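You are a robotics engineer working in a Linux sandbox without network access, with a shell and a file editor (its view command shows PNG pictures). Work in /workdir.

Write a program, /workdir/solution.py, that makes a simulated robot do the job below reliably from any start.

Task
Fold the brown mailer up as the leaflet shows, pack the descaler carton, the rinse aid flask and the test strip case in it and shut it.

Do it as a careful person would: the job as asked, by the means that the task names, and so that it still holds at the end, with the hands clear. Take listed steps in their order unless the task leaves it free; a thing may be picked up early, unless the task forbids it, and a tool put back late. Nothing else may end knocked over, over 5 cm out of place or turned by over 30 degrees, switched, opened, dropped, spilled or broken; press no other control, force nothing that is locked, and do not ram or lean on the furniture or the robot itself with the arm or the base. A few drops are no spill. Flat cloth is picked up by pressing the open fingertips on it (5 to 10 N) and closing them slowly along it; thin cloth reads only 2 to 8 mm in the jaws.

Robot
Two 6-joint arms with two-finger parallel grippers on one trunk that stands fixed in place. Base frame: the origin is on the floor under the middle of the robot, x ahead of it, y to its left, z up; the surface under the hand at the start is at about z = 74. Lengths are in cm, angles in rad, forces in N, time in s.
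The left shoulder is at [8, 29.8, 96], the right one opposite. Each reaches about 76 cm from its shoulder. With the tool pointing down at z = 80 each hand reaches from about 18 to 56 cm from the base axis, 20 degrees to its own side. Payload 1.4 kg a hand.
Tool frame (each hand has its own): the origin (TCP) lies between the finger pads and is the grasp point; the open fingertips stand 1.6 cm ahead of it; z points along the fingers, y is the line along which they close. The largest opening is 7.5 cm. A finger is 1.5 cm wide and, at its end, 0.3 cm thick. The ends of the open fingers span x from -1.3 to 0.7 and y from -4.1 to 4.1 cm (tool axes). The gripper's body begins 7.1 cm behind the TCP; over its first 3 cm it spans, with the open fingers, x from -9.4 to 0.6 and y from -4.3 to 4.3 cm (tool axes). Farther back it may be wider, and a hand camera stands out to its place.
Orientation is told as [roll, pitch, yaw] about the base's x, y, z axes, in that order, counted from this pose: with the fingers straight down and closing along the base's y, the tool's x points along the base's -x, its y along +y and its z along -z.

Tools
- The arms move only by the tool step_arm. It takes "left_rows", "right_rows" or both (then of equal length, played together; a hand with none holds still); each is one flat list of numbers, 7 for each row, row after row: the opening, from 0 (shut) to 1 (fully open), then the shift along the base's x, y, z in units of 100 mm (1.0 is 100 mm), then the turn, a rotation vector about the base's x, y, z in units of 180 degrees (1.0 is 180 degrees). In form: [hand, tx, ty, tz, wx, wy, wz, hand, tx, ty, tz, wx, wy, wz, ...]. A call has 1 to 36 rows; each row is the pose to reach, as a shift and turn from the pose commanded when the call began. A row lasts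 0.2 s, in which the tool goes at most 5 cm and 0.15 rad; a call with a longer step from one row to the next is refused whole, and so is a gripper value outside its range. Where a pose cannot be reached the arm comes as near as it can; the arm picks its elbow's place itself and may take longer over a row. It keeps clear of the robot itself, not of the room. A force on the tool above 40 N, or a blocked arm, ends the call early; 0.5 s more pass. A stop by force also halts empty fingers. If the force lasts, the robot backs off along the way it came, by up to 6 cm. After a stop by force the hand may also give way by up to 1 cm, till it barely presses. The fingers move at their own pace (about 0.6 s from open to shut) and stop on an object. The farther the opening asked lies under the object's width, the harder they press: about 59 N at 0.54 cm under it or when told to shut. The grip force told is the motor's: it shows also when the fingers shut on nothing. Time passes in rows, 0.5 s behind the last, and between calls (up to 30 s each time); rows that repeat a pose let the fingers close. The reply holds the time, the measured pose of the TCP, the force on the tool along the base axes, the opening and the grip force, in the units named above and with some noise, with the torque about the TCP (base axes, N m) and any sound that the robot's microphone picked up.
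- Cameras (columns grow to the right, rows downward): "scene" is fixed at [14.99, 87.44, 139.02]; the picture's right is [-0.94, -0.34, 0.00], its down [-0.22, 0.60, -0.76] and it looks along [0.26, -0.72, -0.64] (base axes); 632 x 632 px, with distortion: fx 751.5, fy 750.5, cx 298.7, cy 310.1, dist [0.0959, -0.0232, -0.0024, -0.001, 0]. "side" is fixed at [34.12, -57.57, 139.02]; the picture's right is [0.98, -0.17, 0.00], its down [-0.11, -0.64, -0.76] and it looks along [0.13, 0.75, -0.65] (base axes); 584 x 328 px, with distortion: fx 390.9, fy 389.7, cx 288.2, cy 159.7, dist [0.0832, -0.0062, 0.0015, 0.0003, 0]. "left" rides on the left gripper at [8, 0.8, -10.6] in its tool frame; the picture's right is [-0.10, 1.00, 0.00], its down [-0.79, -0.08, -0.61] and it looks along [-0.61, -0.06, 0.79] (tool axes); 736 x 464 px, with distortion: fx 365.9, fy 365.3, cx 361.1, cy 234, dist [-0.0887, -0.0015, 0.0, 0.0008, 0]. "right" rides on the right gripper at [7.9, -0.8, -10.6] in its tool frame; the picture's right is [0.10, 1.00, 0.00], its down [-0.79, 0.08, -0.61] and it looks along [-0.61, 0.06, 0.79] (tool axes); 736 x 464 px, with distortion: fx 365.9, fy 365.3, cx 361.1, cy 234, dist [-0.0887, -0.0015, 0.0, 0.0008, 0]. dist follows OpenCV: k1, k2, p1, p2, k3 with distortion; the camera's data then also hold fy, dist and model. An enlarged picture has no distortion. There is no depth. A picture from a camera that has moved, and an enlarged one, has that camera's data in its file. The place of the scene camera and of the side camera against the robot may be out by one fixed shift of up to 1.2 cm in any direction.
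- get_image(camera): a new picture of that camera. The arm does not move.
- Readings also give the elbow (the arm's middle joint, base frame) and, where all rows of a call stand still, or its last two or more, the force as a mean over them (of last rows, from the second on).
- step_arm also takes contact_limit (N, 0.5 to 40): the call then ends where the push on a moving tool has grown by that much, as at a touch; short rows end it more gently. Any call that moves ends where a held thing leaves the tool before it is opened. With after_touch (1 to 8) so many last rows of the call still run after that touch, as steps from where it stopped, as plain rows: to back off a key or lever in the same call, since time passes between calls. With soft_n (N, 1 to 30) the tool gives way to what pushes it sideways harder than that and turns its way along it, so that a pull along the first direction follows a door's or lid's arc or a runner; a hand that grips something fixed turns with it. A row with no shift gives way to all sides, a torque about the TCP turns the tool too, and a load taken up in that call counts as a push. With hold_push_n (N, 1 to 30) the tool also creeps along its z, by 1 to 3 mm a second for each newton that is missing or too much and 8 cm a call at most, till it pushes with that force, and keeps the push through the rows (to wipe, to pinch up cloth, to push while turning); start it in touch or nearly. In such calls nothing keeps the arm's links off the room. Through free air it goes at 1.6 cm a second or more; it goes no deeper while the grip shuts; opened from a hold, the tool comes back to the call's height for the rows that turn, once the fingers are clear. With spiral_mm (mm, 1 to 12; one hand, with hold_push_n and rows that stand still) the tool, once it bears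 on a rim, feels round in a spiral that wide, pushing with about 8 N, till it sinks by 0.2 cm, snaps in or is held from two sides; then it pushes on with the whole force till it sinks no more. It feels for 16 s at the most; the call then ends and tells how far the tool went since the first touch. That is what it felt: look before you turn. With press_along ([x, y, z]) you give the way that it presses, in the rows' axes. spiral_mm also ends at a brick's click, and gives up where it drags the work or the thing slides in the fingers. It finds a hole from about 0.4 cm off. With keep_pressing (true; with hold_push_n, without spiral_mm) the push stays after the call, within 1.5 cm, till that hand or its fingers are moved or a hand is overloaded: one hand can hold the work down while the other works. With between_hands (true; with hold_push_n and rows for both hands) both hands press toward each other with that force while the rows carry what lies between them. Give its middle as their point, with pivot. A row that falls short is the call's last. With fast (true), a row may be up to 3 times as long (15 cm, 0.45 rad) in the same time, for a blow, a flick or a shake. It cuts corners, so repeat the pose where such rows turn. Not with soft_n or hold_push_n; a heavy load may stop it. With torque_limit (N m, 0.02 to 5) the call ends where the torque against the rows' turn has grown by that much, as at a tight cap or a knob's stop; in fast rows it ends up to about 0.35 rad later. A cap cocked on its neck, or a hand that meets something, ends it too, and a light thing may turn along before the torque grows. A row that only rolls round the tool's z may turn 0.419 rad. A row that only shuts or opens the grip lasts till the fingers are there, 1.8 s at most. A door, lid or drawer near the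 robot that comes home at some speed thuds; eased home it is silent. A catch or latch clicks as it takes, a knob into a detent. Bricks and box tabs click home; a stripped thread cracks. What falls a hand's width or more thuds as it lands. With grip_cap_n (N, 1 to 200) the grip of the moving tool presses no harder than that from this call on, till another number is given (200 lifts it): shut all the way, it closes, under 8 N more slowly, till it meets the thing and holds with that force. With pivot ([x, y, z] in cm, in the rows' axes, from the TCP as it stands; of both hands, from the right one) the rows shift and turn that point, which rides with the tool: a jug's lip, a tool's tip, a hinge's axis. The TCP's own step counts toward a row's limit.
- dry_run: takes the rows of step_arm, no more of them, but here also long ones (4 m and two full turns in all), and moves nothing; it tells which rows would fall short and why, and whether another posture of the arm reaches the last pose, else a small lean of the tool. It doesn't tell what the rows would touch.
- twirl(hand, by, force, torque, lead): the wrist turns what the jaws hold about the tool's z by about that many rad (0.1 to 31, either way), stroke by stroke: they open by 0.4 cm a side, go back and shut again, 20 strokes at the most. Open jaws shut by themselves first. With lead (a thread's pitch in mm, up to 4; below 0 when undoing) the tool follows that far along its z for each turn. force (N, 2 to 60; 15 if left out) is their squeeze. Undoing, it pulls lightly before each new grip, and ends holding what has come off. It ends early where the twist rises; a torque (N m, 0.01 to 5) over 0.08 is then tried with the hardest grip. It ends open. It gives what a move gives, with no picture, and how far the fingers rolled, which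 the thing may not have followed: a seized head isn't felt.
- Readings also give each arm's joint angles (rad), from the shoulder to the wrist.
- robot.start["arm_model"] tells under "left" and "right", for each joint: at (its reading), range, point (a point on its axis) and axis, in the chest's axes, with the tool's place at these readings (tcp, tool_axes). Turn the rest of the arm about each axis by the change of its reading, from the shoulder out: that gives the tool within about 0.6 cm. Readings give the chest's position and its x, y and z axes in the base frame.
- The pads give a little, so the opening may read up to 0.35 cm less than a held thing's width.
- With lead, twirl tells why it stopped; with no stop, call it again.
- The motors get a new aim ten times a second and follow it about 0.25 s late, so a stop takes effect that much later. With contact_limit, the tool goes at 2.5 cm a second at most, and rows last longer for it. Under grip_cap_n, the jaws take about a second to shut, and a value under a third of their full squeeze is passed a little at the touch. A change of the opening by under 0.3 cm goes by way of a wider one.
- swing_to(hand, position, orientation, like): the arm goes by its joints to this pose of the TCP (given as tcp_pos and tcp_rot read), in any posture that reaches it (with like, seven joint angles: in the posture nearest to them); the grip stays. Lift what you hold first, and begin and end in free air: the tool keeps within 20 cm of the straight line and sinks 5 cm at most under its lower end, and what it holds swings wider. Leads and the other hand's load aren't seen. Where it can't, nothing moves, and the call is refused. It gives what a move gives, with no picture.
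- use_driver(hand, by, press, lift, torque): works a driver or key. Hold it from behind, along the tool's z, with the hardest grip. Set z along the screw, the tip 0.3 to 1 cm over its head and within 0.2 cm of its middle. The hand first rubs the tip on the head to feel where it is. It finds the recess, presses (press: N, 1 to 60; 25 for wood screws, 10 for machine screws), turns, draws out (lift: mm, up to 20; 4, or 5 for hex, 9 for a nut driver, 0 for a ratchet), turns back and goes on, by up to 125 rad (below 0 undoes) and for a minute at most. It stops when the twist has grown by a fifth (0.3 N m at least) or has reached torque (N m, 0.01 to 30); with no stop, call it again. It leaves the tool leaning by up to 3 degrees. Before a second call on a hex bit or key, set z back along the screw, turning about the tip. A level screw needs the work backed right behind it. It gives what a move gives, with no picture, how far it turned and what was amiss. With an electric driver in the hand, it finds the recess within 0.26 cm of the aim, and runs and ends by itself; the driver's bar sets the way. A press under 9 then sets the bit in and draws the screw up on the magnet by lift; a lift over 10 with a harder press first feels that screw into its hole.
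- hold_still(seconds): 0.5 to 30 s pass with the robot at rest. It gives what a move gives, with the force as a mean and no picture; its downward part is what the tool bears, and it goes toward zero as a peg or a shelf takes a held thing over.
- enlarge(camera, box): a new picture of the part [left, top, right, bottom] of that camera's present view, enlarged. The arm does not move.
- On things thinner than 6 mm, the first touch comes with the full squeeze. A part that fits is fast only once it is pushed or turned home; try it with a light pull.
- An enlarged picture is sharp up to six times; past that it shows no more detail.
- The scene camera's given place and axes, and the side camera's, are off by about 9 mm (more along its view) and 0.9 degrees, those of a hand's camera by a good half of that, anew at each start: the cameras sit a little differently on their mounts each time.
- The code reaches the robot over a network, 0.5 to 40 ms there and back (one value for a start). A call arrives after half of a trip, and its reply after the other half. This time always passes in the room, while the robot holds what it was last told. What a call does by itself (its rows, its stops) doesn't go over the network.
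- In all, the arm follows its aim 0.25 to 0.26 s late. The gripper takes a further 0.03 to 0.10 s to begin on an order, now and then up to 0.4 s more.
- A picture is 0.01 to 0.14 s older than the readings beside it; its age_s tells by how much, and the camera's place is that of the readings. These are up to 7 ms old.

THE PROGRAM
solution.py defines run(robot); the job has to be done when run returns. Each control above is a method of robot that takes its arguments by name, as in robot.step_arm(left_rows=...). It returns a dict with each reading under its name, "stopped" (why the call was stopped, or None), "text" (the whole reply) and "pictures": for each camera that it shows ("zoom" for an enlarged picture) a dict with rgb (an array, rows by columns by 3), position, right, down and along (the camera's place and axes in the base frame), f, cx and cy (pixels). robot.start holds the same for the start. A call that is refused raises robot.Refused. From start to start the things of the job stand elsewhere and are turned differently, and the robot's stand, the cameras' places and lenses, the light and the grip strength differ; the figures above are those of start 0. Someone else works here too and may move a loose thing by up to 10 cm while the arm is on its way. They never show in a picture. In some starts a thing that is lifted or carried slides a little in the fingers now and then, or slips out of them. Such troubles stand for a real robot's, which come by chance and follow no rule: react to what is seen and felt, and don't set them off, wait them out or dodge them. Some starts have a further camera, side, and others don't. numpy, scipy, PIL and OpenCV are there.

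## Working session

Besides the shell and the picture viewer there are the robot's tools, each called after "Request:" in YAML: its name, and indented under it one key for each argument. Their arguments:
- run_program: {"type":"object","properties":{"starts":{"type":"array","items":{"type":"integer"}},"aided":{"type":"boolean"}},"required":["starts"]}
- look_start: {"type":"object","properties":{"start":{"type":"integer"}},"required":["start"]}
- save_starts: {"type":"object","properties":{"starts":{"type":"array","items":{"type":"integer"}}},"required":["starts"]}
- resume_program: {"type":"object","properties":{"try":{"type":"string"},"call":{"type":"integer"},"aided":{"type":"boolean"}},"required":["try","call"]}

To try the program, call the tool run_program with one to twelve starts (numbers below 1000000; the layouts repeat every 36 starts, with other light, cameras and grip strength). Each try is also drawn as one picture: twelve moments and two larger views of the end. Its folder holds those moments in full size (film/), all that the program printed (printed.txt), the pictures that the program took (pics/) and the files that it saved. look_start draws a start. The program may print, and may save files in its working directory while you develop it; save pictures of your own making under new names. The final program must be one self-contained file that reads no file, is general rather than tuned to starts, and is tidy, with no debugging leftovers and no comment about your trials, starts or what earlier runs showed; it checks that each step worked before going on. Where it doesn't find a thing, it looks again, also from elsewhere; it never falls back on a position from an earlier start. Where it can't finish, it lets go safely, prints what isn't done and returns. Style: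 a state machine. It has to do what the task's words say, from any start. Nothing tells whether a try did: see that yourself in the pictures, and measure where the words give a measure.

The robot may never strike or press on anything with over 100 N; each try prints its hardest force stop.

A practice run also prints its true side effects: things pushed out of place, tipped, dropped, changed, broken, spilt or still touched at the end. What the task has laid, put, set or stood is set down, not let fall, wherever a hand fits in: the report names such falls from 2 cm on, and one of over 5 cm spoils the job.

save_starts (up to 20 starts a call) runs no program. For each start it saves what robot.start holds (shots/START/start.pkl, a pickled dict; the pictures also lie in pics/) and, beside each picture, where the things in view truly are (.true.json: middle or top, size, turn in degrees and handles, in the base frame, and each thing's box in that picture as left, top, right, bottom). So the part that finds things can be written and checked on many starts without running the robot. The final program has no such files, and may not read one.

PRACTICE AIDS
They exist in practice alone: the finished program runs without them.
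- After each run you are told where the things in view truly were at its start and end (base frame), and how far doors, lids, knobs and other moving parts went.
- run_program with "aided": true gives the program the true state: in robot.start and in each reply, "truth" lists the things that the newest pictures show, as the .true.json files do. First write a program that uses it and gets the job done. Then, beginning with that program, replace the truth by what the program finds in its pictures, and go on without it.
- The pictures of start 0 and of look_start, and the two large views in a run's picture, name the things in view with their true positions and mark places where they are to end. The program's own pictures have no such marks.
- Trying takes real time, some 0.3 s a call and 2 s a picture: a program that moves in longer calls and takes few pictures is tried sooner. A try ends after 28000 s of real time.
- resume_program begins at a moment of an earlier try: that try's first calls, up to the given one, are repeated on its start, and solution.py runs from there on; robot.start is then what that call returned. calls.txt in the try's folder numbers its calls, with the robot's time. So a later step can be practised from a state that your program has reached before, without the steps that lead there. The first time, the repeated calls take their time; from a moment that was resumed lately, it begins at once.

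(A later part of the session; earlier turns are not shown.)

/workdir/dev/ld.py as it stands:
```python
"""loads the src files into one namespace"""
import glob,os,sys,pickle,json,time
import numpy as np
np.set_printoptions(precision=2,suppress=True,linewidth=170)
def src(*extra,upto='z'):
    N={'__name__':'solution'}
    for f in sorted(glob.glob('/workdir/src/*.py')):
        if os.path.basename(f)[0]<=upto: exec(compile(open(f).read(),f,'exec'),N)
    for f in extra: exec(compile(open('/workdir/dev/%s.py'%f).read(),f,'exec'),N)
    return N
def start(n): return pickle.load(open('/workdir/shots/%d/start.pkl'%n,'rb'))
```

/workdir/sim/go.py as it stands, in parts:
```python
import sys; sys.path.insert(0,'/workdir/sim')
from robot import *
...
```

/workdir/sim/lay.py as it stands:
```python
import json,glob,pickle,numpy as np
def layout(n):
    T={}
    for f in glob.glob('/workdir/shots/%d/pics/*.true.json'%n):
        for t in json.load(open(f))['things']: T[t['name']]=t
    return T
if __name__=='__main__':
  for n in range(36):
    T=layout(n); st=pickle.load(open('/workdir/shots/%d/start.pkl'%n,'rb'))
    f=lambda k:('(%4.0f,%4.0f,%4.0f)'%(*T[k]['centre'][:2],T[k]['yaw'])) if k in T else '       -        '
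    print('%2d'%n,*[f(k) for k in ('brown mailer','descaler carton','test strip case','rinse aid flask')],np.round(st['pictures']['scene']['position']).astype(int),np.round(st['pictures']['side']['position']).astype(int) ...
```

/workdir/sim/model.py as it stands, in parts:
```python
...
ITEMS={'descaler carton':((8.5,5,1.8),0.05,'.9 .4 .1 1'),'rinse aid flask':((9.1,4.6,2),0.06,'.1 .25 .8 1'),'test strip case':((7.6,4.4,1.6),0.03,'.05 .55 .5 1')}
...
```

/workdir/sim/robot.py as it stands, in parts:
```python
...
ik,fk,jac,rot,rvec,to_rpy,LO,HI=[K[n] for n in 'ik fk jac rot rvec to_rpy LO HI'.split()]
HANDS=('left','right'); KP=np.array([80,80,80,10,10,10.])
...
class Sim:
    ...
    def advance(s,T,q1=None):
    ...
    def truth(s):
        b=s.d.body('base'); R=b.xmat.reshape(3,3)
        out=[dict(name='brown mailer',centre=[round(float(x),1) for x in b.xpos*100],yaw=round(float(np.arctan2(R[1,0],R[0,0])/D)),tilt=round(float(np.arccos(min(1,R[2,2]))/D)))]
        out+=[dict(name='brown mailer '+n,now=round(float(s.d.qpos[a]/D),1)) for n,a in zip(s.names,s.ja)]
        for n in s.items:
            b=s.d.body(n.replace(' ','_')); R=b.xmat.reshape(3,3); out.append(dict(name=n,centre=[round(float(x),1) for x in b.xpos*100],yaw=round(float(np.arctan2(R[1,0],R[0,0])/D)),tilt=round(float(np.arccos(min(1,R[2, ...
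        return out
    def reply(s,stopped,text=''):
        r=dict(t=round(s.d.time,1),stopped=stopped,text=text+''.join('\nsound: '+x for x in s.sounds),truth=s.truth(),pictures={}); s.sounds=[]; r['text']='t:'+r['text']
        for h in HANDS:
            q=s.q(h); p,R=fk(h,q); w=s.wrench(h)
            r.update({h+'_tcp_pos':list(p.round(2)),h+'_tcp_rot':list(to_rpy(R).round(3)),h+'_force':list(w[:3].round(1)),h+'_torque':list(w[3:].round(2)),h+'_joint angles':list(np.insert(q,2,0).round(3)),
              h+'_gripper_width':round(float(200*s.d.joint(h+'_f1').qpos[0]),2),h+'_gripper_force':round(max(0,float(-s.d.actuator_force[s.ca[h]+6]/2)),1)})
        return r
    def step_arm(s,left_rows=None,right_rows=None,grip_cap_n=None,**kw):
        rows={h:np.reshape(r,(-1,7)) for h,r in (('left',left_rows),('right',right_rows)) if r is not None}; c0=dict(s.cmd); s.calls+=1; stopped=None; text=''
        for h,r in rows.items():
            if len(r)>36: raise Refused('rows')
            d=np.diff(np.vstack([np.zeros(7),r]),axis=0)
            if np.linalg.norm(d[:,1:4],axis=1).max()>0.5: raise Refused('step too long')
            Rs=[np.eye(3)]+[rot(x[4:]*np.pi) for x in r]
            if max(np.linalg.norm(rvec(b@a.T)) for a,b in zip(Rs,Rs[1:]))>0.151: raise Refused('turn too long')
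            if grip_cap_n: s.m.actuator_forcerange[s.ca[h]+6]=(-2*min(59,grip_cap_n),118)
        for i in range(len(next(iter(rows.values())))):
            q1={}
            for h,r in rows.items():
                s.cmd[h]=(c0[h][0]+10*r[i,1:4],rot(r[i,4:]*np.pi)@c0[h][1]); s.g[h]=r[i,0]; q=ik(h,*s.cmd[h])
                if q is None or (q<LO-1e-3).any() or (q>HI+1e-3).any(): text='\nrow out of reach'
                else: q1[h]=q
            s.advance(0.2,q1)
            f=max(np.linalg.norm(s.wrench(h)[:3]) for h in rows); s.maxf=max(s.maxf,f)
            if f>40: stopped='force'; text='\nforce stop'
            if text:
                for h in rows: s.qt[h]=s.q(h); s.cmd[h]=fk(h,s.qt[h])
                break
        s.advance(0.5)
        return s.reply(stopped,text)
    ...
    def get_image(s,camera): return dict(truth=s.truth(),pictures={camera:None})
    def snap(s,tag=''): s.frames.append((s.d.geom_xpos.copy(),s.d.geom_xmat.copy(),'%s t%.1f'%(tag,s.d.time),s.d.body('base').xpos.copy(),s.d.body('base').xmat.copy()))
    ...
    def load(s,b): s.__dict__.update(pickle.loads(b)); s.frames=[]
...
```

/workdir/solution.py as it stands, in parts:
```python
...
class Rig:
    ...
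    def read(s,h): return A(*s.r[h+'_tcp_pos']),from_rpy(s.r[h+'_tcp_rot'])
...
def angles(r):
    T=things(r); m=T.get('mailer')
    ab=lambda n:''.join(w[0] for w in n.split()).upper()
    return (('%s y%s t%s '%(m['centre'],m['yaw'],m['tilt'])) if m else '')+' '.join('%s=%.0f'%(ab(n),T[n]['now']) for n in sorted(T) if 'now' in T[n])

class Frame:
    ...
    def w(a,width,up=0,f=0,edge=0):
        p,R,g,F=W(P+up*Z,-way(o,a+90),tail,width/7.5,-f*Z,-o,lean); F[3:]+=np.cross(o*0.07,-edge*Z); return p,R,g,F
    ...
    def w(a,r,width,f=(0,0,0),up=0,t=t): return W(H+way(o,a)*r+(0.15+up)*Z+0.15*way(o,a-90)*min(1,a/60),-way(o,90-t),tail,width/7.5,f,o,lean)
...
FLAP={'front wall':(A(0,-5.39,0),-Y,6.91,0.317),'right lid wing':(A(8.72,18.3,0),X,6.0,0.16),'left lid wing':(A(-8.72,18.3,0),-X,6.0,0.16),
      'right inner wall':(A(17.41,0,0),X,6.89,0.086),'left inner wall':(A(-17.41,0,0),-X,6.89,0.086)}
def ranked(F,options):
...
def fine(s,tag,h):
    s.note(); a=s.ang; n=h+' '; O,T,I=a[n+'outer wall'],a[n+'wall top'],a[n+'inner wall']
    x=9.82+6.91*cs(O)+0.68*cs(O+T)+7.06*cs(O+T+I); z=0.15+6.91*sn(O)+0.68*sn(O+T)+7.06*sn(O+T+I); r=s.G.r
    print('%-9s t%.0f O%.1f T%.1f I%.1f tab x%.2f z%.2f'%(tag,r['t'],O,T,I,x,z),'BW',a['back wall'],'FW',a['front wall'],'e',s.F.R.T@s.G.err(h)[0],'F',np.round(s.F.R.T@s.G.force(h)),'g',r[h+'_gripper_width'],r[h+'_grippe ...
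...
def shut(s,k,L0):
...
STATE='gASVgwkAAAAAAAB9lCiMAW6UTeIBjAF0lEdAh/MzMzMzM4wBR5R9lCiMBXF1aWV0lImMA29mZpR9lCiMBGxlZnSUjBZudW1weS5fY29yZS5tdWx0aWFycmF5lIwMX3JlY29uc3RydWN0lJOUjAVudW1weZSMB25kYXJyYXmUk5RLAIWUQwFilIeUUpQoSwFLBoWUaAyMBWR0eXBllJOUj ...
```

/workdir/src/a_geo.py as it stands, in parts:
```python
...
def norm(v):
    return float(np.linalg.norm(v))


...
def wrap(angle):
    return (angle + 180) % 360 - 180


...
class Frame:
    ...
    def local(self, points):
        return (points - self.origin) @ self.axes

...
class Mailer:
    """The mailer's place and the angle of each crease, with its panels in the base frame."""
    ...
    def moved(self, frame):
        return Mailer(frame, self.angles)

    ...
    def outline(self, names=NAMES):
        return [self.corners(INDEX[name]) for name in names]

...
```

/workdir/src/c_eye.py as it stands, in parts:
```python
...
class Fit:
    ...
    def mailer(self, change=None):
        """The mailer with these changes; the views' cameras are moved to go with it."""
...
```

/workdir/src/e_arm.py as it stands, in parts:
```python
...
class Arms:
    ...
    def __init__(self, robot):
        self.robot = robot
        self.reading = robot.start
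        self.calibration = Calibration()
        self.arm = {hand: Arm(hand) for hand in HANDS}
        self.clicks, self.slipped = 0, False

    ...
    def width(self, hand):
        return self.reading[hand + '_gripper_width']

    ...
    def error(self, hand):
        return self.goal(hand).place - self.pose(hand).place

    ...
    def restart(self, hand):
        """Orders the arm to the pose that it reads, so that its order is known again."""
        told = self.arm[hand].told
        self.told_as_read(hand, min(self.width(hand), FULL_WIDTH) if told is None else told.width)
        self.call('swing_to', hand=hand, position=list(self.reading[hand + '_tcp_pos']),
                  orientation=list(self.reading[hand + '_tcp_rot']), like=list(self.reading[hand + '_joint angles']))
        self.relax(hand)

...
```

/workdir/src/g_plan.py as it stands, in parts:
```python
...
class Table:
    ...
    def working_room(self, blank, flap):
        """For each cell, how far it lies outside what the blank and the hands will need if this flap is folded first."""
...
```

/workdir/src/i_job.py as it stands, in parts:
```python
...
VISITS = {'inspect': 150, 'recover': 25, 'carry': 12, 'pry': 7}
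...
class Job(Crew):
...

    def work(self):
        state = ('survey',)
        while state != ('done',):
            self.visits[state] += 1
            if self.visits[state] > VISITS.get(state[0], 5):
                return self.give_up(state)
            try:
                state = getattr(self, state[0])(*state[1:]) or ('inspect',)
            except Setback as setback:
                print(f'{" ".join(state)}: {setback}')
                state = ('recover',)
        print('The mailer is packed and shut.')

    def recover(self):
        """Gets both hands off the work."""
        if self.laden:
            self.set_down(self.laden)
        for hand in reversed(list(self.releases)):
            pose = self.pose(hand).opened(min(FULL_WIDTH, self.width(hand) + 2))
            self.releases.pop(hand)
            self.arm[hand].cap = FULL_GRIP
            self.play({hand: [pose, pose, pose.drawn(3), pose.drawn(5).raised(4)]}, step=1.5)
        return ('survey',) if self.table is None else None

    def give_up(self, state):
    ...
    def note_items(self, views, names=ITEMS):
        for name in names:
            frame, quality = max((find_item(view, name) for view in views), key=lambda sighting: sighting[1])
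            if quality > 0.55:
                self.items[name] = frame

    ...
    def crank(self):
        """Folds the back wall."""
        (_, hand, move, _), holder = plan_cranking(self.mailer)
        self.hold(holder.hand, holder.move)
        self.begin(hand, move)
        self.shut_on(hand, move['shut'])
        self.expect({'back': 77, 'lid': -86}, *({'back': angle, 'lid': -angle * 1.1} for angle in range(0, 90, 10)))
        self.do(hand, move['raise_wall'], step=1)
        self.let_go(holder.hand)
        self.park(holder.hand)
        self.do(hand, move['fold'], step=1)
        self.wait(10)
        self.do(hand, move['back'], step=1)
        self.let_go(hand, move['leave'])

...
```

```bash
cd /workdir; cat dev/e28.py dev/e32.py dev/e33.py dev/e34.py; cat /tmp/t1.py | head -80; cat /tmp/t2h.py
```

```text
LH=A(0,5.39,7.06)
def lid_point(L,K=0,r=0,u=10.46,out=0.15):
    return LH+u*way(Y,90+L)+r*way(Y,90+L+K)-out*way(Y,180+L+K)
def brief(s,tag,h):
    if not s.sim: s.G.zoom('side',s.F.P(0,1,10),14); s.G.r['truth']=s.G.truth
    r=s.G.r; s.note(); a=s.ang; m=things(r).get('mailer',{})
    print('%-9s t%.0f'%(tag,r['t']),m.get('centre'),m.get('yaw'),m.get('tilt'),' '.join('%s%.0f'%(n,a.get(k,-999)) for n,k in (('L','lid'),('K','tuck flap'),('FW','front wall'),('lw','left lid wing'),('rw','right lid wing'))),'e',np.round(s.F.R.T@s.G.err(h)[0],1),'F',np.round(s.F.R.T@s.G.force(h)))
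    if s.sim: s.robot.snap(tag); s.robot.hits={k:v for k,v in s.robot.hits.items() if not ('_mid' in k[0] and k[1].endswith(('inner_wall','outer_wall','tuck_flap')))}; s.robot.report()
def corner(s,k,lean=35):
    h=HAND[k]; g=W(A(k*9.48,-1.5,4.6),-Z,Y,0,lean=lean)
    s.over(h,raised(g,6,0.4),87); s.move(h,[raised(g,6,0.4),opened(g,0.4)],hold=1,free=True); s.G.settle(h); s.move(h,[g],hold=3); s.move(h,[loaded(g,-4*Z)]); brief(s,'corner',h); s.look()
    up=(g[0]+A(0,-1.5,4.5),g[1],0.25,g[3]); s.held[h]=dict(leave=[g,opened(g,0.25),opened(g,0.25),up,(up[0]+A(k*9,0,2),up[1],0.3,g[3])])
def slant(k,tilt,rho,spin):
    z=Rx(rho)@-way(k*X,90-tilt); return z,Y*cs(spin)+way(k*X,180-tilt)*sn(spin)
def astride(k,L,K,width,F=0,C=0,back=0,tilt=68,M=0):
    """jaws either side of the tuck's side edge"""
    a=L+K; u=np.clip((-20-a)/66,0,1); P=lid_point(L,K,2.6,out=0)+k*(7.7+back)*X
    R=Rx(a)@Rz(-k*22*u)@aim(*slant(k,75+32*u,0,90)); f=-F*way(Y,L)-C*way(Y,90+L)
    return P,R,width/7.5,A(*f,*(M*X))
def tip_on(k,L,K,r,x,tilt,rho,spin,F=0,ft=0,off=0):
    """fingertip on the outer face of the tuck, or of the lid for r below 0"""
    K=K*(r>0); n=way(Y,L+K); R=aim(*slant(k,tilt,rho,spin)); P=lid_point(L,K,r,out=0.15+off)+k*x*X
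    corners=np.array([(a,b,1.6) for a in (-.6,.6) for b in (-.3,.3)])@R.T; p=P-R[:,2]*1.6+n*(1.6*R[:,2]@n-(corners@n).min()); f=-F*n+ft*way(Y,90+L+K)
    return p,R,0,A(*f,*np.cross((P-p)/100,f))
def shut(s,k,L0):
    h=HAND[k]; o=OTHER[h]; first=astride(k,L0,0,4.5,back=4.5)
    s.over(h,raised(first,3),84); s.move(h,[first,astride(k,L0,0,4.5),astride(k,L0,0,2)],hold=1,free=True); brief(s,'astride',h)
    for L,wd in ((-70,1.7),(-45,1.3),(-18,1.0)): s.move(h,[astride(k,L,3,wd,2)],step=1); brief(s,'lift %d'%L,h)
    s.move(h,[astride(k,-18,3,0,1.5)],hold=2); s.move(h,[astride(k,-12,5,0,1,7,M=0.1)]); brief(s,'gripped',h); s.let_go(o); brief(s,'free',h)
    for L,C in ((10,7),(30,6),(53,4)): s.move(h,[astride(k,L,3,0,1,C,M=0.15)],step=1); brief(s,'crank %d'%L,h)
    checkpoint(s,'cranked')
    back=lambda L,F,off=0,ft=0:tip_on(-k,L,0,-6.6,2,42,0,0,F,ft,off)
    s.move(o,[raised(back(53,0,1.5),2),back(53,0,0.8)],free=True,step=2); s.move(o,[back(53,3),back(60,15,0,-6)],step=0.5); brief(s,'backed',o)
    s.move(h,[astride(k,53,2,0),astride(k,53,2,4),astride(k,53,2,4)]); brief(s,'open',o); s.move(h,[astride(k,53,2,4,back=5)]); brief(s,'off',o); s.move(o,[back(72,15,0,-3),back(88,12)],step=0.5); brief(s,'down',o); s.look(); checkpoint(s,'down')
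    front=lambda L,K,rho,F=0,ft=0,off=0,r=4.8:tip_on(k,L,K,r,1.5,35,rho,90,F,ft,off)
    s.move(o,[back(88,11)]); s.move(h,[raised(astride(k,53,2,0,back=5),2),front(88,0,0,off=5),front(88,0,0,off=0.3)],free=True); brief(s,'moved',h)
    for L,K,rho,F,ft,N in ((87,12,0,4,0,12),(85,32,0,6,0,10),(81,52,0,6,0,7),(73,76,8,6,-1,5),(60,95,18,6,-1,4),(49,105,24,6,0,4),(47,114,26,6,0,5),(54,113,26,6,1,8),(62,107,26,4,1,14)):
        s.G.play(step=1,**{h:world(s.F,[front(L,K,rho,F,ft)]),o:world(s.F,[back(L,N)])}); brief(s,'L%d K%d'%(L,K),h)
    checkpoint(s,'entered'); w=front(62,98,26); s.G.play(step=1,**{h:world(s.F,[w]),o:world(s.F,[back(66,18)])}); brief(s,'left',o)
    s.move(o,[back(80,18),back(88,18)],step=0.4); brief(s,'pushed',o)
    top=lambda L,F,off=0:tip_on(k,L,0,-1.5,1.5,25,0,90,F,0,off)
    s.move(h,[raised(w,7),top(66,0,1.5)]); s.move(h,[top(70,4),top(90,8),top(90,15)],step=1); brief(s,'pressed',h); s.move(o,[back(88,0),back(88,0,5)]); s.park(o)
    s.wait(10); brief(s,'held',h); s.move(h,[top(90,0),top(90,0,6)],step=1); s.park(h); s.look('all'); brief(s,'shut',h); s.wait(20); s.look('all'); brief(s,'later',h)
def work(s):
    if s.sim: s.park('left'); s.park('right')
    else: s.G.zoom('side',s.F.P(0,16,7),8); print(angles(s.G.truth)); s.G.r['truth']=s.G.truth; s.note()
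    corner(s,-1); checkpoint(s,'corner'); shut(s,1,s.ang.get('lid',-86))
def run(robot): work(begin(robot))
def edge_grip(k,L,K,width,r=4.2,back=0,Mt=0,ML=0):
    a=L+K; u=np.clip((-20-a)/66,0,1); P=lid_point(L,K,r,out=0)+k*(7.9+back)*X
    R=Rx(a)@Rz(-k*22*u)@aim(*slant(k,75+32*u,0,90)); f=(Mt-ML)/0.1046*way(Y,L); m=np.cross((lid_point(L,0,0,out=0)-P)/100,f)*A(1,0,0)+Mt*X
    return P,R,width/7.5,A(*f,*m)
def vee(L,K,lean,width,r=4.2,Mt=0,ML=0,off=0,x=2.5,pinch=0):
    P=lid_point(L,K,r,out=0.3+off)+x*X; N=Mt/(r/100); T=(ML*100-N*(r+10.46*cs(K)))/(10.46*sn(K)); f=-N*way(Y,L+K)+T*way(Y,90+L+K)
    return W(P,-way(Y,90+lean),-X,width/7.5,f*(1-pinch)-5*pinch*Z,-Y)
def reach_lid(L,K,lean,r=4.2):
    P=lid_point(L,K,r); n=way(Y,L); return (0.15-(P-LH)@n)/(way(Y,lean)@n)
def twist(s,k,L0):
    h=HAND[k]; first=edge_grip(k,L0,0,4.5,back=4.5)
    s.over(h,raised(first,3),84); s.move(h,[first,edge_grip(k,L0,0,4.5),edge_grip(k,L0,0,2)],hold=1,free=True); brief(s,'astride',h)
    s.move(h,[edge_grip(k,L0+3,0,0)],hold=2); brief(s,'gripped',h)
    for L,K,Mt,ML in ((-78,25,.1,.04),(-70,55,.2,.08),(-55,80,.27,.15),(-38,88,.28,.22)):
        s.move(h,[edge_grip(k,L,K,0,Mt=Mt,ML=ML)],step=1); brief(s,'tw %d %d'%(L,K),h); s.G.trim(h,0.5)
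    s.wait(5); checkpoint(s,'twisted')
    for L,K,Mt,ML in ((-20,70,.1,.28),(-3,55,0,.28),(-35,52,0,0)):
        s.move(h,[edge_grip(k,L,K,0,Mt=Mt,ML=ML)],step=1); brief(s,'tw %d %d'%(L,K),h)
    s.G.bias[h][:]=0; s.move(h,[edge_grip(k,-35,52,2.5),edge_grip(k,-35,52,2.5),edge_grip(k,-35,52,2.5,back=5)]); p,R=s.G.des[h]; s.G.go(h,p+5*Z); brief(s,'free',h); checkpoint(s,'creased')
def tuck_in(s,k):
    h=HAND[k]; o=OTHER[h]; p,R=s.G.des[h]; s.G.travel(h,A(42,-28,100),aim(A(sn(22),0,-cs(22)),Y)); s.look('all'); L,K=s.ang['lid'],s.ang['tuck flap']
    first=vee(L,K,26,3,off=3); s.over(h,raised(first,4),90); s.move(h,[raised(first,4),first],free=True,hold=1); s.G.settle(h); brief(s,'behind',h)
    for L,K,lean,wd,Mt,ML in ((-38,66,22,4,.06,.03),(-33,80,17,5,.14,.05),(-28,90,12,6,.2,.08),(-10,92,5,7,.2,.18),(10,92,-2,7,.2,.27),(25,92,-6,7,.2,.28),(35,92,-8,7,.22,.28)):
        s.move(h,[vee(L,K,lean,wd,Mt=Mt,ML=ML)],step=1); brief(s,'v %d %d'%(L,K),h); s.G.trim(h,0.6)
        if L==-28: s.let_go(o); p,R=s.G.des[o]; s.G.go(o,p+A(0,10,3)); brief(s,'alone',h); checkpoint(s,'alone')
    for L,K,lean in ((36,94,-6),(37,102,-2),(38,112,3),(46,113,10),(54,113,17),(62,110,22),(68,107,25)):
        wd=reach_lid(L,K,lean); s.move(h,[vee(L,K,lean,wd-0.2,Mt=.27,ML=.28,pinch=min(1,(K-85)/20))],step=1,hold=1); brief(s,'p %d %d %.1f'%(L,K,wd),h); s.G.trim(h,0.5)
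    checkpoint(s,'entered')
def work(s):
    if s.sim: s.park('left'); s.park('right'); corner(s,-1)
    else: s.look('all')
    o='left'; g=s.held[o]['leave'][0]; s.carry(o,g,(36.5,-5),-100); s.move(o,[loaded(g,-6*Z)]); s.look('all'); checkpoint(s,'moved')
    twist(s,1,s.ang.get('lid',-86)); tuck_in(s,1)
def stop(k,off=0,F=0,out=0):
    return W(A(k*(2.5+out),6.3+off,3.9+0.55*out),-way(k*X,30),Y,5/7.5,-F*Y)
def hook(L,K,lean,width,r,N=0,T=0,x=-1,off=0):
    f=-N*way(Y,L+K)+T*way(Y,90+L+K); return W(lid_point(L,K,r,out=0.3+off)+x*X,-way(Y,90+lean),-X,width/7.5,f,-Y)
def where(s,h):
    p,R=s.G.pose(h); F=truth_frame(s.G.r) if 'mailer' in things(s.G.r) else s.F; g=s.G.r[h+'_gripper_width']; L,K=s.ang['lid'],s.ang['tuck flap']
    t=min((F.R.T@(p+R@A(0,k*g/2,1.6)-F.c) for k in (1,-1)),key=lambda v:v[1])-lid_point(L,K,0,out=0); print('      r %.1f off %.1f'%(t@way(Y,90+L+K),t@way(Y,L+K)),'left e',np.round(s.F.R.T@s.G.err('left')[0],1),np.round(s.F.R.T@s.G.force('left')))
def tuck_in(s,k):
    h=HAND[k]; o=OTHER[h]; p,R=s.G.des[h]; s.G.travel(h,A(42,-28,100),aim(A(sn(22),0,-cs(22)),Y)); s.look('all'); L,K=s.ang['lid'],s.ang['tuck flap']
    first=hook(L,K,28,3,5,off=2.5,x=2); s.over(h,raised(first,3),90); s.move(h,[raised(first,3),first],free=True,hold=1); s.G.settle(h); brief(s,'behind',h)
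    for L,K,lean,wd,N,T,x in ((-46,62,24,4,0.5,0,2),(-38,70,20,4,1.3,0,2),(-33,80,16,5,2.4,-0.5,2),(-30,90,12,6,3.2,-0.5,2)):
        s.move(h,[hook(L,K,lean,wd,5.1,N,T,x)],step=1); brief(s,'v %d %d'%(L,K),h); where(s,h); s.G.trim(h,0.6)
    s.G.sync(o); p,R=s.G.des[o]; up=s.F.V(0,-1.5,4.5); s.G.play(**{o:[(p,R,0.33),(p,R,0.33),(p+up,R,0.33),(p+up+s.F.V(-k*9,3,2),R,0.5)]},step=1.5); s.held.pop(o); brief(s,'alone',h); s.look(); checkpoint(s,'alone')
    for L,K,lean,N,T in ((-15,92,8,3.5,0),(5,94,3,3.6,0.7)):
        s.move(h,[hook(L,K,lean,7,5,N,T,2)],step=1); brief(s,'v %d %d'%(L,K),h); where(s,h); s.G.trim(h,0.6)
    s.look(); s.move(o,[W(A(-k*19,4,11),-way(-k*X,60),Y,5/7.5,lean=10),stop(-k,2,0,10),stop(-k,2),stop(-k,0.2)],free=True); s.G.settle(o); brief(s,'stop',o); checkpoint(s,'stop')
    sweep(s,k)
def sweep(s,k):
    h=HAND[k]; o=OTHER[h]
    for L,K,lean,N,T,F in ((12,105,3,5,1.5,0),(20,114,3,7,2.5,0),(30,114,5,7,2.5,1),(40,114,9,7,2.5,2.5),(48,114,13,7,2.5,3.5),(55,114,17,7,2.5,4),(62,113,21,7,2.5,4)):
        s.G.play(step=1,**{h:world(s.F,[hook(L,K,lean,7,5,N,T,2)]),o:world(s.F,[stop(-k,0,F)])}); brief(s,'s %d %d'%(L,K),h); where(s,h); s.G.trim(h,0.4)
    checkpoint(s,'entered')
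def work(s):
    if s.sim:
        s.park('left'); s.park('right'); corner(s,-1); o='left'; g=s.held[o]['leave'][0]; s.carry(o,g,(36.5,-5),-100); s.move(o,[loaded(g,-6*Z)]); s.look('all'); twist(s,1,-86)
    tuck_in(s,1)
def heel(L,lean,width,F,u=5,x=2,off=0): return W(lid_point(L,0,0,u,0.15+off)+x*X,-way(Y,90+lean),-X,width/7.5,-F*Z,Y)
def work(s):
    h='right'; o='left'; s.look('all'); s.G.bias[h][:]=0
    s.move(h,[heel(73,14,6.5,4)],step=0.7); brief(s,'heel',h); s.move(h,[heel(78,2,7.5,7)],step=0.7); brief(s,'off',h)
    s.move(o,[stop(-1,1.5,0,0),stop(-1,2,0,10)]); brief(s,'clear',h); s.look()
    for L,F in ((84,10),(90,13),(90,20)): s.move(h,[heel(L,0,7.5,F)],step=0.5); brief(s,'down %d'%F,h)
    checkpoint(s,'shut'); s.wait(10); brief(s,'held',h)
    for off in (0,0.5,1,2,4,8): s.move(h,[heel(90,0,7.5,0,off=off)],step=1); brief(s,'up %.1f'%off,h)
    s.park(h); s.park(o); s.look('all'); brief(s,'shut',h); s.wait(20); s.look('all'); brief(s,'later',h)
from ld import *
from lay import layout
N=src(upto='g'); globals().update(N)
def one(n):
    T=layout(n); F=Frame(*T['brown mailer']['centre'][:2],T['brown mailer']['yaw']); M=Mailer(F); t0=time.time(); out=['%2d'%n]
    st=start(n); views=[View(p) for p in st['pictures'].values()]
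    items={k:Frame(*T[k]['centre'][:2],T[k]['yaw']) for k in ITEMS}
    tb=Table(views,M.outline()+[item_corners(k,f) for k,f in items.items()]); out.append('xf%.0f'%tb.flat_place.origin[0])
    ff=first_flap(M); room=tb.working_room(M,ff)
    def shift(k,M,room):
        for i in range(3):
            oth=[item_rim(o,f) for o,f in items.items() if o!=k]; g=plan_picking(k,items[k],M)
            p=plan_shifting(k,g,free_spots(k,items[k],tb,room,oth))
            if p: out.append('%s>%s'%(k[0],p[0].hand[0])); items[k]=p[1]; return
            p=plan_shifting(k,g,relay_spots(k,items[k],oth)) if M['back']<20 else None
            if p: out.append('relay'); items[k]=p[1]; continue
            try: c=plan_dragging(k,items[k],M)
            except Setback: out.append('NODRAG '+k[:4]); return
            d=items[k].axes@(c.move['pull'][-1].place-c.move['down'][-1].place)*0.85; items[k]=Frame(*(items[k].origin+d)[:2],items[k].yaw); out.append('drag %s'%(k[:4]))
            if not in_the_way(k,items[k],room) and plan_packing(k,items[k],Mailer(BUILDING_PLACE),CARD): return
        out.append('STUCK')
    for k in ITEMS:
        if in_the_way(k,items[k],room): shift(k,M,room)
    def fold(M,flap):
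        c=plan_prying(M,flap); M=M.folded({flap:10}); w,h=plan_wedging(M,flap); out.append('%s:%s%.1f,%s%.1f/%.1f'%(flap[0].upper(),c.hand[0],c.score,w.hand[0],w.score,h.score)); return M.folded({flap:84 if flap=='front' else 102})
    def carry(M,goal):
        for i in range(4):
            if M.frame.near(goal,1.5,4): break
            fr=carrying_frames(M,goal,tb.far); c,ps=plan_carrying(M,fr); out.append('c%s%.1f'%(c.hand[0],c.score)); M=M.moved(ps[-1])
        else: out.append('CARRYFAIL')
        return M
    try:
        for i in range(7):
            if M.frame.near(tb.flat_place,1.5,4): break
            f=first_flap(M)
            if M[f]<20: M=fold(M,f); continue
            fr=carrying_frames(M,tb.flat_place,tb.far); c,ps=plan_carrying(M,fr); out.append('c%s%.1f'%(c.hand[0],c.score)); M=M.moved(ps[-1])
        else: out.append('CARRYFAIL')
        for f in HANDLES[1:]:
            if M[f]<20: M=fold(M,f)
        w,h=plan_cranking(M); out.append('B:%.1f/%.1f'%(w.score,h.score)); M=carry(M.folded({'back':77,'lid':-86}),BUILDING_PLACE)
        if M['front']<20: M=fold(M,'front')
    except Setback as e: out.append('FAIL %s'%e)
    B=Mailer(BUILDING_PLACE).folded({'front':86,'back':90,'lid':-86,'left wing':100,'right wing':100,**{s+' '+p:90 for s in HANDS for p in('front ear','back ear','outer','top','inner')}})
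    room=room_map(B.outline())-4; out.append('|')
    for k in ITEMS:
        p=plan_packing(k,items[k],B,CARD)
        if not p: shift(k,B,room); p=plan_packing(k,items[k],B,CARD)
        out.append('%s%.1f'%(p[0][0].hand[0],p[0][0].score) if p else 'NOPACK'); items[k]=Frame(0,0,0)
    print(*out,'%.0fs'%(time.time()-t0),flush=True)
for n in map(int,sys.argv[1:]): one(n)
from ld import *
from lay import layout
N=src(upto='g'); globals().update(N)
def why(hand,path):
    w=[9,9,9,9]; jj=None
    for i,pose in enumerate(path):
        q=joints_for(hand,pose); r=joint_room(q)
        if r<w[0]: w[0]=r; jj=(i,None if q is None else int(np.minimum(q-LOWER,UPPER-q).argmin()))
        if q is None: continue
        b=balls(hand,pose,q); w[1]=min(w[1],platform_room(b)); w[2]=min(w[2],table_room(b))
        if norm(pose.force)>5:
            o=np.clip(q+joint_torques(hand,q,pose)/STIFFNESS,LOWER,UPPER); w[3]=min(w[3],platform_room(balls(hand,pose_at(hand,o,pose.width),o)))
    return np.array(w),jj
```

```bash
cd /workdir; python3 - <<'E'
import re
p='src/i_job.py'; s=open(p).read()
old=s[s.index("    def work(self):"):s.index("    def recover(self):")]
new='''    def work(self, state=('survey',)):
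        while state != ('done',):
            self.visits[state] += 1
            if self.visits[state] > VISITS.get(state[0], 5):
                return self.give_up(state)
            state = self.step(state)
        print('The mailer is packed and shut.')

    def step(self, state):
        try:
            return getattr(self, state[0])(*state[1:]) or ('inspect',)
        except Setback as setback:
            print(f'{" ".join(state)}: {setback}')
            return 'recover',

'''
open(p,'w').write(s.replace(old,new))
E
cat > dev/hooks.py <<'E'


# ================================================================ dev harness
import base64, io, pickle, sys, zlib, traceback, time
np.set_printoptions(precision=2, suppress=True, linewidth=200)
OLD = {n: 'brown mailer ' + {'front': 'front wall', 'back': 'back wall', 'tuck': 'tuck flap'}.get(n, n).replace(' wing', ' lid wing').replace(
    'outer', 'outer wall').replace(' top', ' wall top').replace('inner', 'inner wall') for n in NAMES[1:]}
SHORT = {n: ''.join(w[0] for w in n.split()) if ' ' in n else {'front': 'F', 'back': 'B', 'lid': 'L', 'tuck': 'K'}[n] for n in NAMES[1:]}
OPT = dict(override=True, extra=True, stop=None, until=None)


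class Tap:
    def __init__(s, robot):
        s._r, s.n, s.start, s.Refused, s.truth, s.fresh, s.t = robot, 0, robot.start, robot.Refused, {}, set(), 0
        s.take(robot.start)

    def take(s, r):
        s.t = r.get('t', s.t)
        s.fresh = set()
        for thing in r.get('truth') or ():
            s.truth[thing['name']] = dict(thing, at=s.n); s.fresh.add(thing['name'])
        return r

    def __getattr__(s, k):
        f = getattr(s._r, k)
        def call(**kw):
            s.n += 1
            return s.take(f(**kw))
        return call


class Freezer(pickle.Pickler):
    def persistent_id(self, o):
        return o.__name__ if isinstance(o, type) and globals().get(o.__name__) is o and o.__name__ in ('Pose', 'Frame', 'Mailer', 'Arm', 'Calibration', 'Table') else None


class Thawer(pickle.Unpickler):
    def persistent_load(self, name):
        return globals()[name]


def freeze(o):
    b = io.BytesIO(); Freezer(b).dump(o); return zlib.compress(b.getvalue())


def thaw(b):
    return Thawer(io.BytesIO(zlib.decompress(b))).load()


def shape_text(angles, only=None):
    return ' '.join('%s%.0f' % (SHORT[n], a) for n, a in angles.items() if abs(a) > 2.4 and (only is None or n in only))


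def mailer_text(m):
    return '(%.1f %.1f %.0f) ' % (*m.frame.origin[:2], m.frame.yaw) + shape_text({n: m[n] for n in NAMES[1:]})


class Halt(Exception):
    pass


class Dev(Job):
    def __init__(self, robot):
        super().__init__(Tap(robot))
        self.shift_xy, self.shown = np.zeros(3), {}
        self.file = open(OPT.get('log', 'log.txt'), 'w')

    def log(self, *a, loud=False):
        print('%4d t%4.0f' % (self.robot.n, self.robot.t), *a, file=self.file, flush=True)
        if loud:
            print('%d t%.0f' % (self.robot.n, self.robot.t), *a)

    def true_mailer(self):
        T = self.robot.truth
        if 'brown mailer' not in T:
            return None
        m = T['brown mailer']
        return Mailer(Frame(*(vec(*m['centre'][:2]) + self.shift_xy[:2]), m['yaw']), [0] + [T.get(OLD[n], {}).get('now', 0) for n in NAMES[1:]])

    def changes(self):
        T, out = self.robot.truth, []
        for n in NAMES[1:]:
            if OLD[n] in self.robot.fresh and abs(T[OLD[n]]['now'] - self.shown.get(n, 0)) > 1.5:
                self.shown[n] = T[OLD[n]]['now']; out.append('%s%.0f' % (SHORT[n], self.shown[n]))
        for n in ('brown mailer', *ITEMS):
            if n in self.robot.fresh:
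                now = vec(*T[n]['centre'], T[n]['yaw'] / 7, T[n].get('tilt', 0) / 7)
                if norm(now - self.shown.get(n, 0)) > 0.25:
                    self.shown[n] = now; out.append('%s%s y%.0f t%.0f' % (n.split()[-1], T[n]['centre'], T[n]['yaw'], T[n].get('tilt', 0)))
        return ' '.join(out)

    def caller(self):
        names = [(f.name, f.lineno) for f in traceback.extract_stack()[:-2]]
        names = [x for x in names[[x[0] for x in names].index('step') + 2:] if x[0] not in ('play', 'do', 'look')] if any(x[0] == 'step' for x in names) else names[-2:]
        return '>'.join(x[0] for x in names) + (':%d' % names[0][1] if names else '')

    def hand_text(self, h):
        a = self.mailer.frame.axes.T if self.mailer else np.eye(3)
        return '%s e%s F%s w%.2f' % (h[0], np.round(a @ self.error(h), 1), np.round(a @ self.reading[h + '_force']), self.width(h))

    def play(self, paths, **manner):
        clicks = self.clicks
        try:
            super().play(paths, **manner)
        finally:
            text = self.reading['text']
            odd = [l for l in text.split('\n') if any(w in l for w in ('stopped', 'heard', 'out of reach', 'sound'))]
            self.log('  ', self.caller(), *[self.hand_text(h) for h in paths], '|', self.changes(), *odd)

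    def settle(self, hand, *a):
        super().settle(hand, *a); self.log('   settle', self.hand_text(hand), '|', self.changes())

    def wait(self, seconds):
        super().wait(seconds); self.log('   wait', seconds, '|', self.changes())

    def view(self, camera):
        view = super().view(camera); view.call, view.camera = self.robot.n, camera
        return view

    def record(self, kind, **data):
        data.update(kind=kind, calibration=self.calibration, truth=self.robot.truth, shift=self.shift_xy, n=self.robot.n, where=self.caller(),
                    reading={k: v for k, v in self.reading.items() if k not in ('pictures', 'truth')})
        open('%s_%04d.pkl' % (kind, self.robot.n), 'wb').write(freeze(data))

    def look(self, cameras, reach=1.0):
        guess, shapes, first, failed = self.mailer, self.shapes, self.robot.n, None
        extra = [c for c in ('scene', *HANDS) if c not in cameras] if OPT['extra'] and self.robot.truth else []
        for c in extra:
            self.robot.get_image(camera=c)
        t0 = time.process_time()
        try:
            super().look(cameras, reach)
        except Setback as e:
            failed = e
        self.record('look', cameras=list(cameras), calls=dict(zip([*extra, *cameras], range(first + 1, first + 9))), guess=guess, shapes=shapes, reach=reach, result=self.mailer, first=first)
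        true = self.true_mailer()
        self.log('  look', self.caller(), 'FAILED' if failed else '', mailer_text(self.mailer), 'cpu %.1f' % (time.process_time() - t0))
        if true is not None:
            off = {n: self.mailer[n] - true[n] for n in NAMES[1:]}
            d = true.frame.local(self.mailer.frame.origin)
            bad = bool(failed) or not true.frame.near(self.mailer.frame, 0.8, 3.5) or max(abs(v) for n, v in off.items() if not n.endswith(('top', 'inner'))) > 9 or any(
                abs(off[h + ' top'] + off[h + ' inner']) > (5 if true[h + ' inner'] < 20 else 15) for h in HANDS)
            self.log('       off (%.2f %.2f %.1f)' % (d[0], d[1], wrap(self.mailer.frame.yaw - true.frame.yaw)), shape_text(off), 'OVERRIDE' * (bad and OPT['override']), '|', self.changes())
            if bad and OPT['override']:
                near = true.frame.near(self.mailer.frame, 0.8, 3.5) and not failed
                self.mailer, self.shapes, failed = true.moved(self.mailer.frame) if near else true, [], None
        if failed:
            raise failed

    def survey(self):
        super().survey()
        true = self.true_mailer()
        c = self.calibration
        self.log('  offsets', *[c.offsets[h] / DEG for h in HANDS], 'mounts', *[c.mounts[h] for h in HANDS])
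        self.log('  mailer', mailer_text(self.mailer), 'items', {k[:4]: '%.1f %.1f %.0f' % (*f.origin[:2], f.yaw) for k, f in self.items.items()}, 'flat', self.table.flat_place.origin)
        if true is not None:
            self.shift_xy = self.shift_xy + self.mailer.frame.origin - true.frame.origin
            self.log('  shift', self.shift_xy, 'yaw %.1f' % wrap(self.mailer.frame.yaw - true.frame.yaw), 'true items', {k[:4]: (self.robot.truth[k]['centre'], self.robot.truth[k]['yaw']) for k in ITEMS if k in self.robot.truth})

    def checkpoint(self, name, state):
        data = {k: v for k, v in self.__dict__.items() if k not in ('robot', 'file', 'reading')}
        open('cp_%04d_%s.pkl' % (self.robot.n, name.replace(' ', '_')), 'wb').write(freeze(dict(data=data, state=state, n=self.robot.n, t=self.robot.t, truth=self.robot.truth)))

    def step(self, state):
        if state[0] not in ('inspect', 'recover'):
            if state[0] == OPT['stop'] or OPT['until'] and self.robot.t > OPT['until']:
                self.checkpoint(' '.join(state), state)
                raise Halt(state)
            self.story.append('%s@%.0f' % (state[0][:5] + ''.join('.' + ''.join(w[0] for w in s.split()) for s in state[1:]), self.robot.t))
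        self.checkpoint(' '.join(state), state)
        self.log('STATE', *state)
        after = super().step(state)
        if after == ('recover',):
            self.log('SETBACK'); self.story.append('!')
        return after


def run(robot):
    job, state = Dev(robot), ('survey',)
    job.story = []
    if STATE:
        saved = thaw(base64.b64decode(STATE))
        job.__dict__.update(saved['data'])
        job.robot.n, state, job.story = saved['n'], OPT.get('state', saved['state']), []
        job.robot.truth = {**saved['truth'], **job.robot.truth}
        job.visits[state] -= 1
        if 'left_joint angles' not in job.reading:
            job.wait(0.5)
    try:
        job.work(state)
    except Halt as e:
        print('halted', e)
    except Exception:
        traceback.print_exc(file=sys.stdout); traceback.print_exc(file=job.file)
    print(*job.story, 'end t%.0f' % job.robot.t)
    job.log('END', *job.story)
E
cat > dev/build.py <<'E'
"""build.py [final] | [opt=value ...] [run checkpoint] [+extra]"""
import sys,glob,base64,os
args=sys.argv[1:]
code=''.join(open(f).read().rstrip('\n')+'\n'+'\n'*(0) if i==0 else open(f).read().rstrip('\n')+'\n' for i,f in enumerate([]))
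parts=[open(f).read().strip('\n') for f in sorted(glob.glob('/workdir/src/*.py'))]
code='\n\n\n'.join(parts)+'\n'
if args[:1]!=['final']:
    opts=[a for a in args if '=' in a]; extra=[a[1:] for a in args if a[0]=='+']; rest=[a for a in args if '=' not in a and a[0]!='+']
    code+=open('/workdir/dev/hooks.py').read()+''.join(open('/workdir/dev/%s.py'%e).read() for e in extra)+'OPT.update(%s)\n'%', '.join(opts); st=''
    if rest:
        fs=sorted(glob.glob('/workdir/runs/%s*/cp_*%s*.pkl'%(rest[0],rest[1]))); assert len(fs)==1,fs
        st=base64.b64encode(open(fs[0],'rb').read()).decode(); print('try',fs[0].split('/')[-2],'call',int(fs[0].split('/')[-1].split('_')[1]))
    code+='STATE = %r\n'%st
open('/workdir/solution.py','w').write(code); compile(code,'solution.py','exec'); print(len(code.split('\n')),'lines')
E
cat > sim/off.py <<'E'
"""runs the final-style code in the offline model, with the truth in place of the cameras"""
import sys; sys.path.insert(0,'/workdir/sim')
import os
from robot import Sim,fk,ik,K as OLDK
from ld import *
from lay import layout
def swing_to(s,hand,position,orientation,like):
    s.qt[hand]=np.delete(like,2); s.cmd[hand]=fk(hand,s.qt[hand]); s.advance(0.5); return s.reply(None)
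Sim.swing_to=swing_to
def make(*extra):
    N=src('hooks',*extra); g=N
    class Off(N['Dev']):
        def checkpoint(self,*a): pass
        def record(self,*a,**k): pass
        def view(self,camera): return None
        def look(self,cameras,reach=1):
            self.mailer,self.shapes=self.true_mailer(),[]; self.log('  look',self.caller(),g['mailer_text'](self.mailer))
            if self.noise is not None: self.mailer=g['Mailer'](g['Frame'](*(self.mailer.frame.origin[:2]+self.noise[:2]),self.mailer.frame.yaw+self.noise[2]),self.mailer.angles)
        def play(self,paths,**k):
            try: super().play(paths,**k)
            finally:
                S=self.robot._r; S.snap(self.caller()[-28:]); H={k:v for k,v in S.hits.items() if v[2]>0.5}
                if H: self.log('        hits','; '.join('%s/%s %.0fN'%(*k,v[2]) for k,v in H.items()))
                S.hits={}
        def survey(self):
            for h in g['HANDS']: self.restart(h)
            self.look(()); self.note_items(())
            self.table=g['Table']([g['View'](p) for p in start(self.n0)['pictures'].values()],self.mailer.outline()+[g['item_corners'](k,f) for k,f in self.items.items()])
            self.needed_room=self.table.working_room(self.mailer,g['first_flap'](self.mailer))
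        def note_items(self,views,names=g['ITEMS']):
            for k in names:
                if k in self.robot.truth: self.items[k]=g['find_item'](None,k)[0]
    def job(S,n0=0,log='/dev/stdout',noise=None):
        N['OPT']['log']=log; j=Off(S); j.n0=n0; j.story=[]; j.noise=noise
        N['find_item']=lambda view,name,floor=0:(g['Frame'](*j.robot.truth[name]['centre'][:2],j.robot.truth[name]['yaw']),1.0)
        return j
    N['job']=job; return N
def sim_for(n,**k):
    T=layout(n); m=T['brown mailer']
    return Sim(m['centre'][:2],m['yaw'],{k:(*T[k]['centre'][:2],T[k]['yaw']) for k in ('descaler carton','rinse aid flask','test strip case')},**k)
if __name__=='__main__':
    N=make(); n=int(sys.argv[1]); S=sim_for(n); j=N['job'](S,n,'/tmp/off%d.txt'%n); t0=time.time()
    try: j.work()
    finally: print(*j.story,'t',j.robot.t,'wall',time.time()-t0)
E
timeout 550 sim/run sim/off.py 20; tail -40 /tmp/off20.txt | cut -c1-220
```

```text
pry right wing: an arm was stopped
crank: no hand can fold the back wall
crank: no hand can fold the back wall
crank: no hand can fold the back wall
Not done: the step "crank" keeps failing. Not packed: test strip case, descaler carton, rinse aid flask. The mailer is not shut.
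surve@0 pry.f@7 fold.f@23 fold.f@63 fold.f@108 carry@152 pry.rw@165 ! fold.rw@182 pry.lw@222 fold.lw@243 fold.lw@283 crank@321 crank@366 crank@409 ! crank@409 ! crank@409 ! t 408.6 wall 59.93437910079956
 140 t 368   look crank>hold>begin:209 (32.0 -0.4 -91) F72 B20 lw93 rw92
 141 t 370    crank>hold>begin:209 l e[-0.1  0.   0.1] F[-1.  2.  7.] w1.50 | B19 mailer[31.5, -0.4, 74.7] y-91 t6
 141 t 370    settle l e[-0.1  0.   0.1] F[-1.  2.  7.] w1.50 | 
 142 t 372    crank>hold:209 l e[0.2 0.4 0. ] F[-2.  1. 35.] w1.50 | mailer[31.4, -0.4, 74.1] y-91 t0
 143 t 375    crank>begin>go_over>reach:210 r e[-0. -0.  0.] F[ 10. -17.  -1.] w4.50 | 
 143 t 375   look crank>begin:210 (31.4 -0.4 -91) F72 B20 lw93 rw92
 144 t 377    crank>begin:210 r e[-0.3  0.4  0.1] F[-2.  2.  5.] w4.50 | B10 L-3
 145 t 378    settle r e[-0.1  0.   0. ] F[  9. -16.   2.] w4.50 | 
 146 t 379    crank>shut_on:211 r e[-0.1 -0.2  0. ] F[  8. -15.   2.] w0.26 | rw90
 146 t 379         hits right_mid1/right_lid_wing 5N; right_mid-1/right_lid_wing 5N
 147 t 383    crank:213 r e[-1.6 -1.9  0.5] F[-3. 19.  7.] w0.25 | B73 L-55 rw92 mailer[30.1, -0.7, 74.1] y-98 t0
 147 t 383         hits right_mid1/right_lid_wing 12N; right_mid-1/right_lid_wing 10N
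 148 t 386    crank>let_go:214 l e[-0.3  0.4  0.3] F[ 2. -0. -7.] w1.50 | B39 L-36 mailer[19.6, -1.9, 75.1] y-91 t5
 148 t 386         hits right_mid1/right_lid_wing 12N; right_mid-1/right_lid_wing 10N
 149 t 388    crank>park:215 l e[0.1 0.1 0.2] F[ 2.  3. -5.] w7.50 | 
 149 t 388         hits right_mid1/right_lid_wing 11N; right_mid-1/right_lid_wing 7N
 150 t 390    crank:216 r e[-1.7  2.9  1.9] F[-7.  9. -0.] w0.26 | B34 L6 mailer[14.6, -2.5, 75.9] y-89 t19
 150 t 390         hits right_mid1/right_lid_wing 11N; right_mid-1/right_lid_wing 9N
 151 t 400    wait 10 | mailer[15.1, -1.7, 75.9] y-90 t19
 152 t 403    crank:218 r e[-0.  -0.2  0.5] F[  7. -12.  -1.] w0.26 | L-16 rw83 mailer[25.7, -0.4, 76.5] y-93 t6
 152 t 403         hits right_mid1/right_lid_wing 11N; right_mid-1/right_lid_wing 9N
 153 t 405    crank>let_go:219 r e[ 0.2 -0.3 -0.3] F[ 1.  1. -6.] w3.75 | L-11 rw91 mailer[26.1, -0.5, 76.6] y-92 t27
 153 t 405 STATE inspect
 154 t 409    inspect>park_both>park:68 r e[ 0.  -0.1 -0.1] F[-2. 11.  5.] w7.50 | mailer[25.3, -0.5, 76.6] y-92 t27
 154 t 409   look inspect:69 (25.3 -0.5 -92) F72 B34 L-11 lw93 rw91
 154 t 409 STATE crank
 154 t 409 SETBACK
 154 t 409 STATE recover
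 154 t 409 STATE inspect
 154 t 409   look inspect:69 (25.3 -0.5 -92) F72 B34 L-11 lw93 rw91
 154 t 409 STATE crank
 154 t 409 SETBACK
 154 t 409 STATE recover
 154 t 409 STATE inspect
 154 t 409   look inspect:69 (25.3 -0.5 -92) F72 B34 L-11 lw93 rw91
 154 t 409 STATE crank
 154 t 409 SETBACK
 154 t 409 STATE recover
 154 t 409 STATE inspect
 154 t 409   look inspect:69 (25.3 -0.5 -92) F72 B34 L-11 lw93 rw91
```

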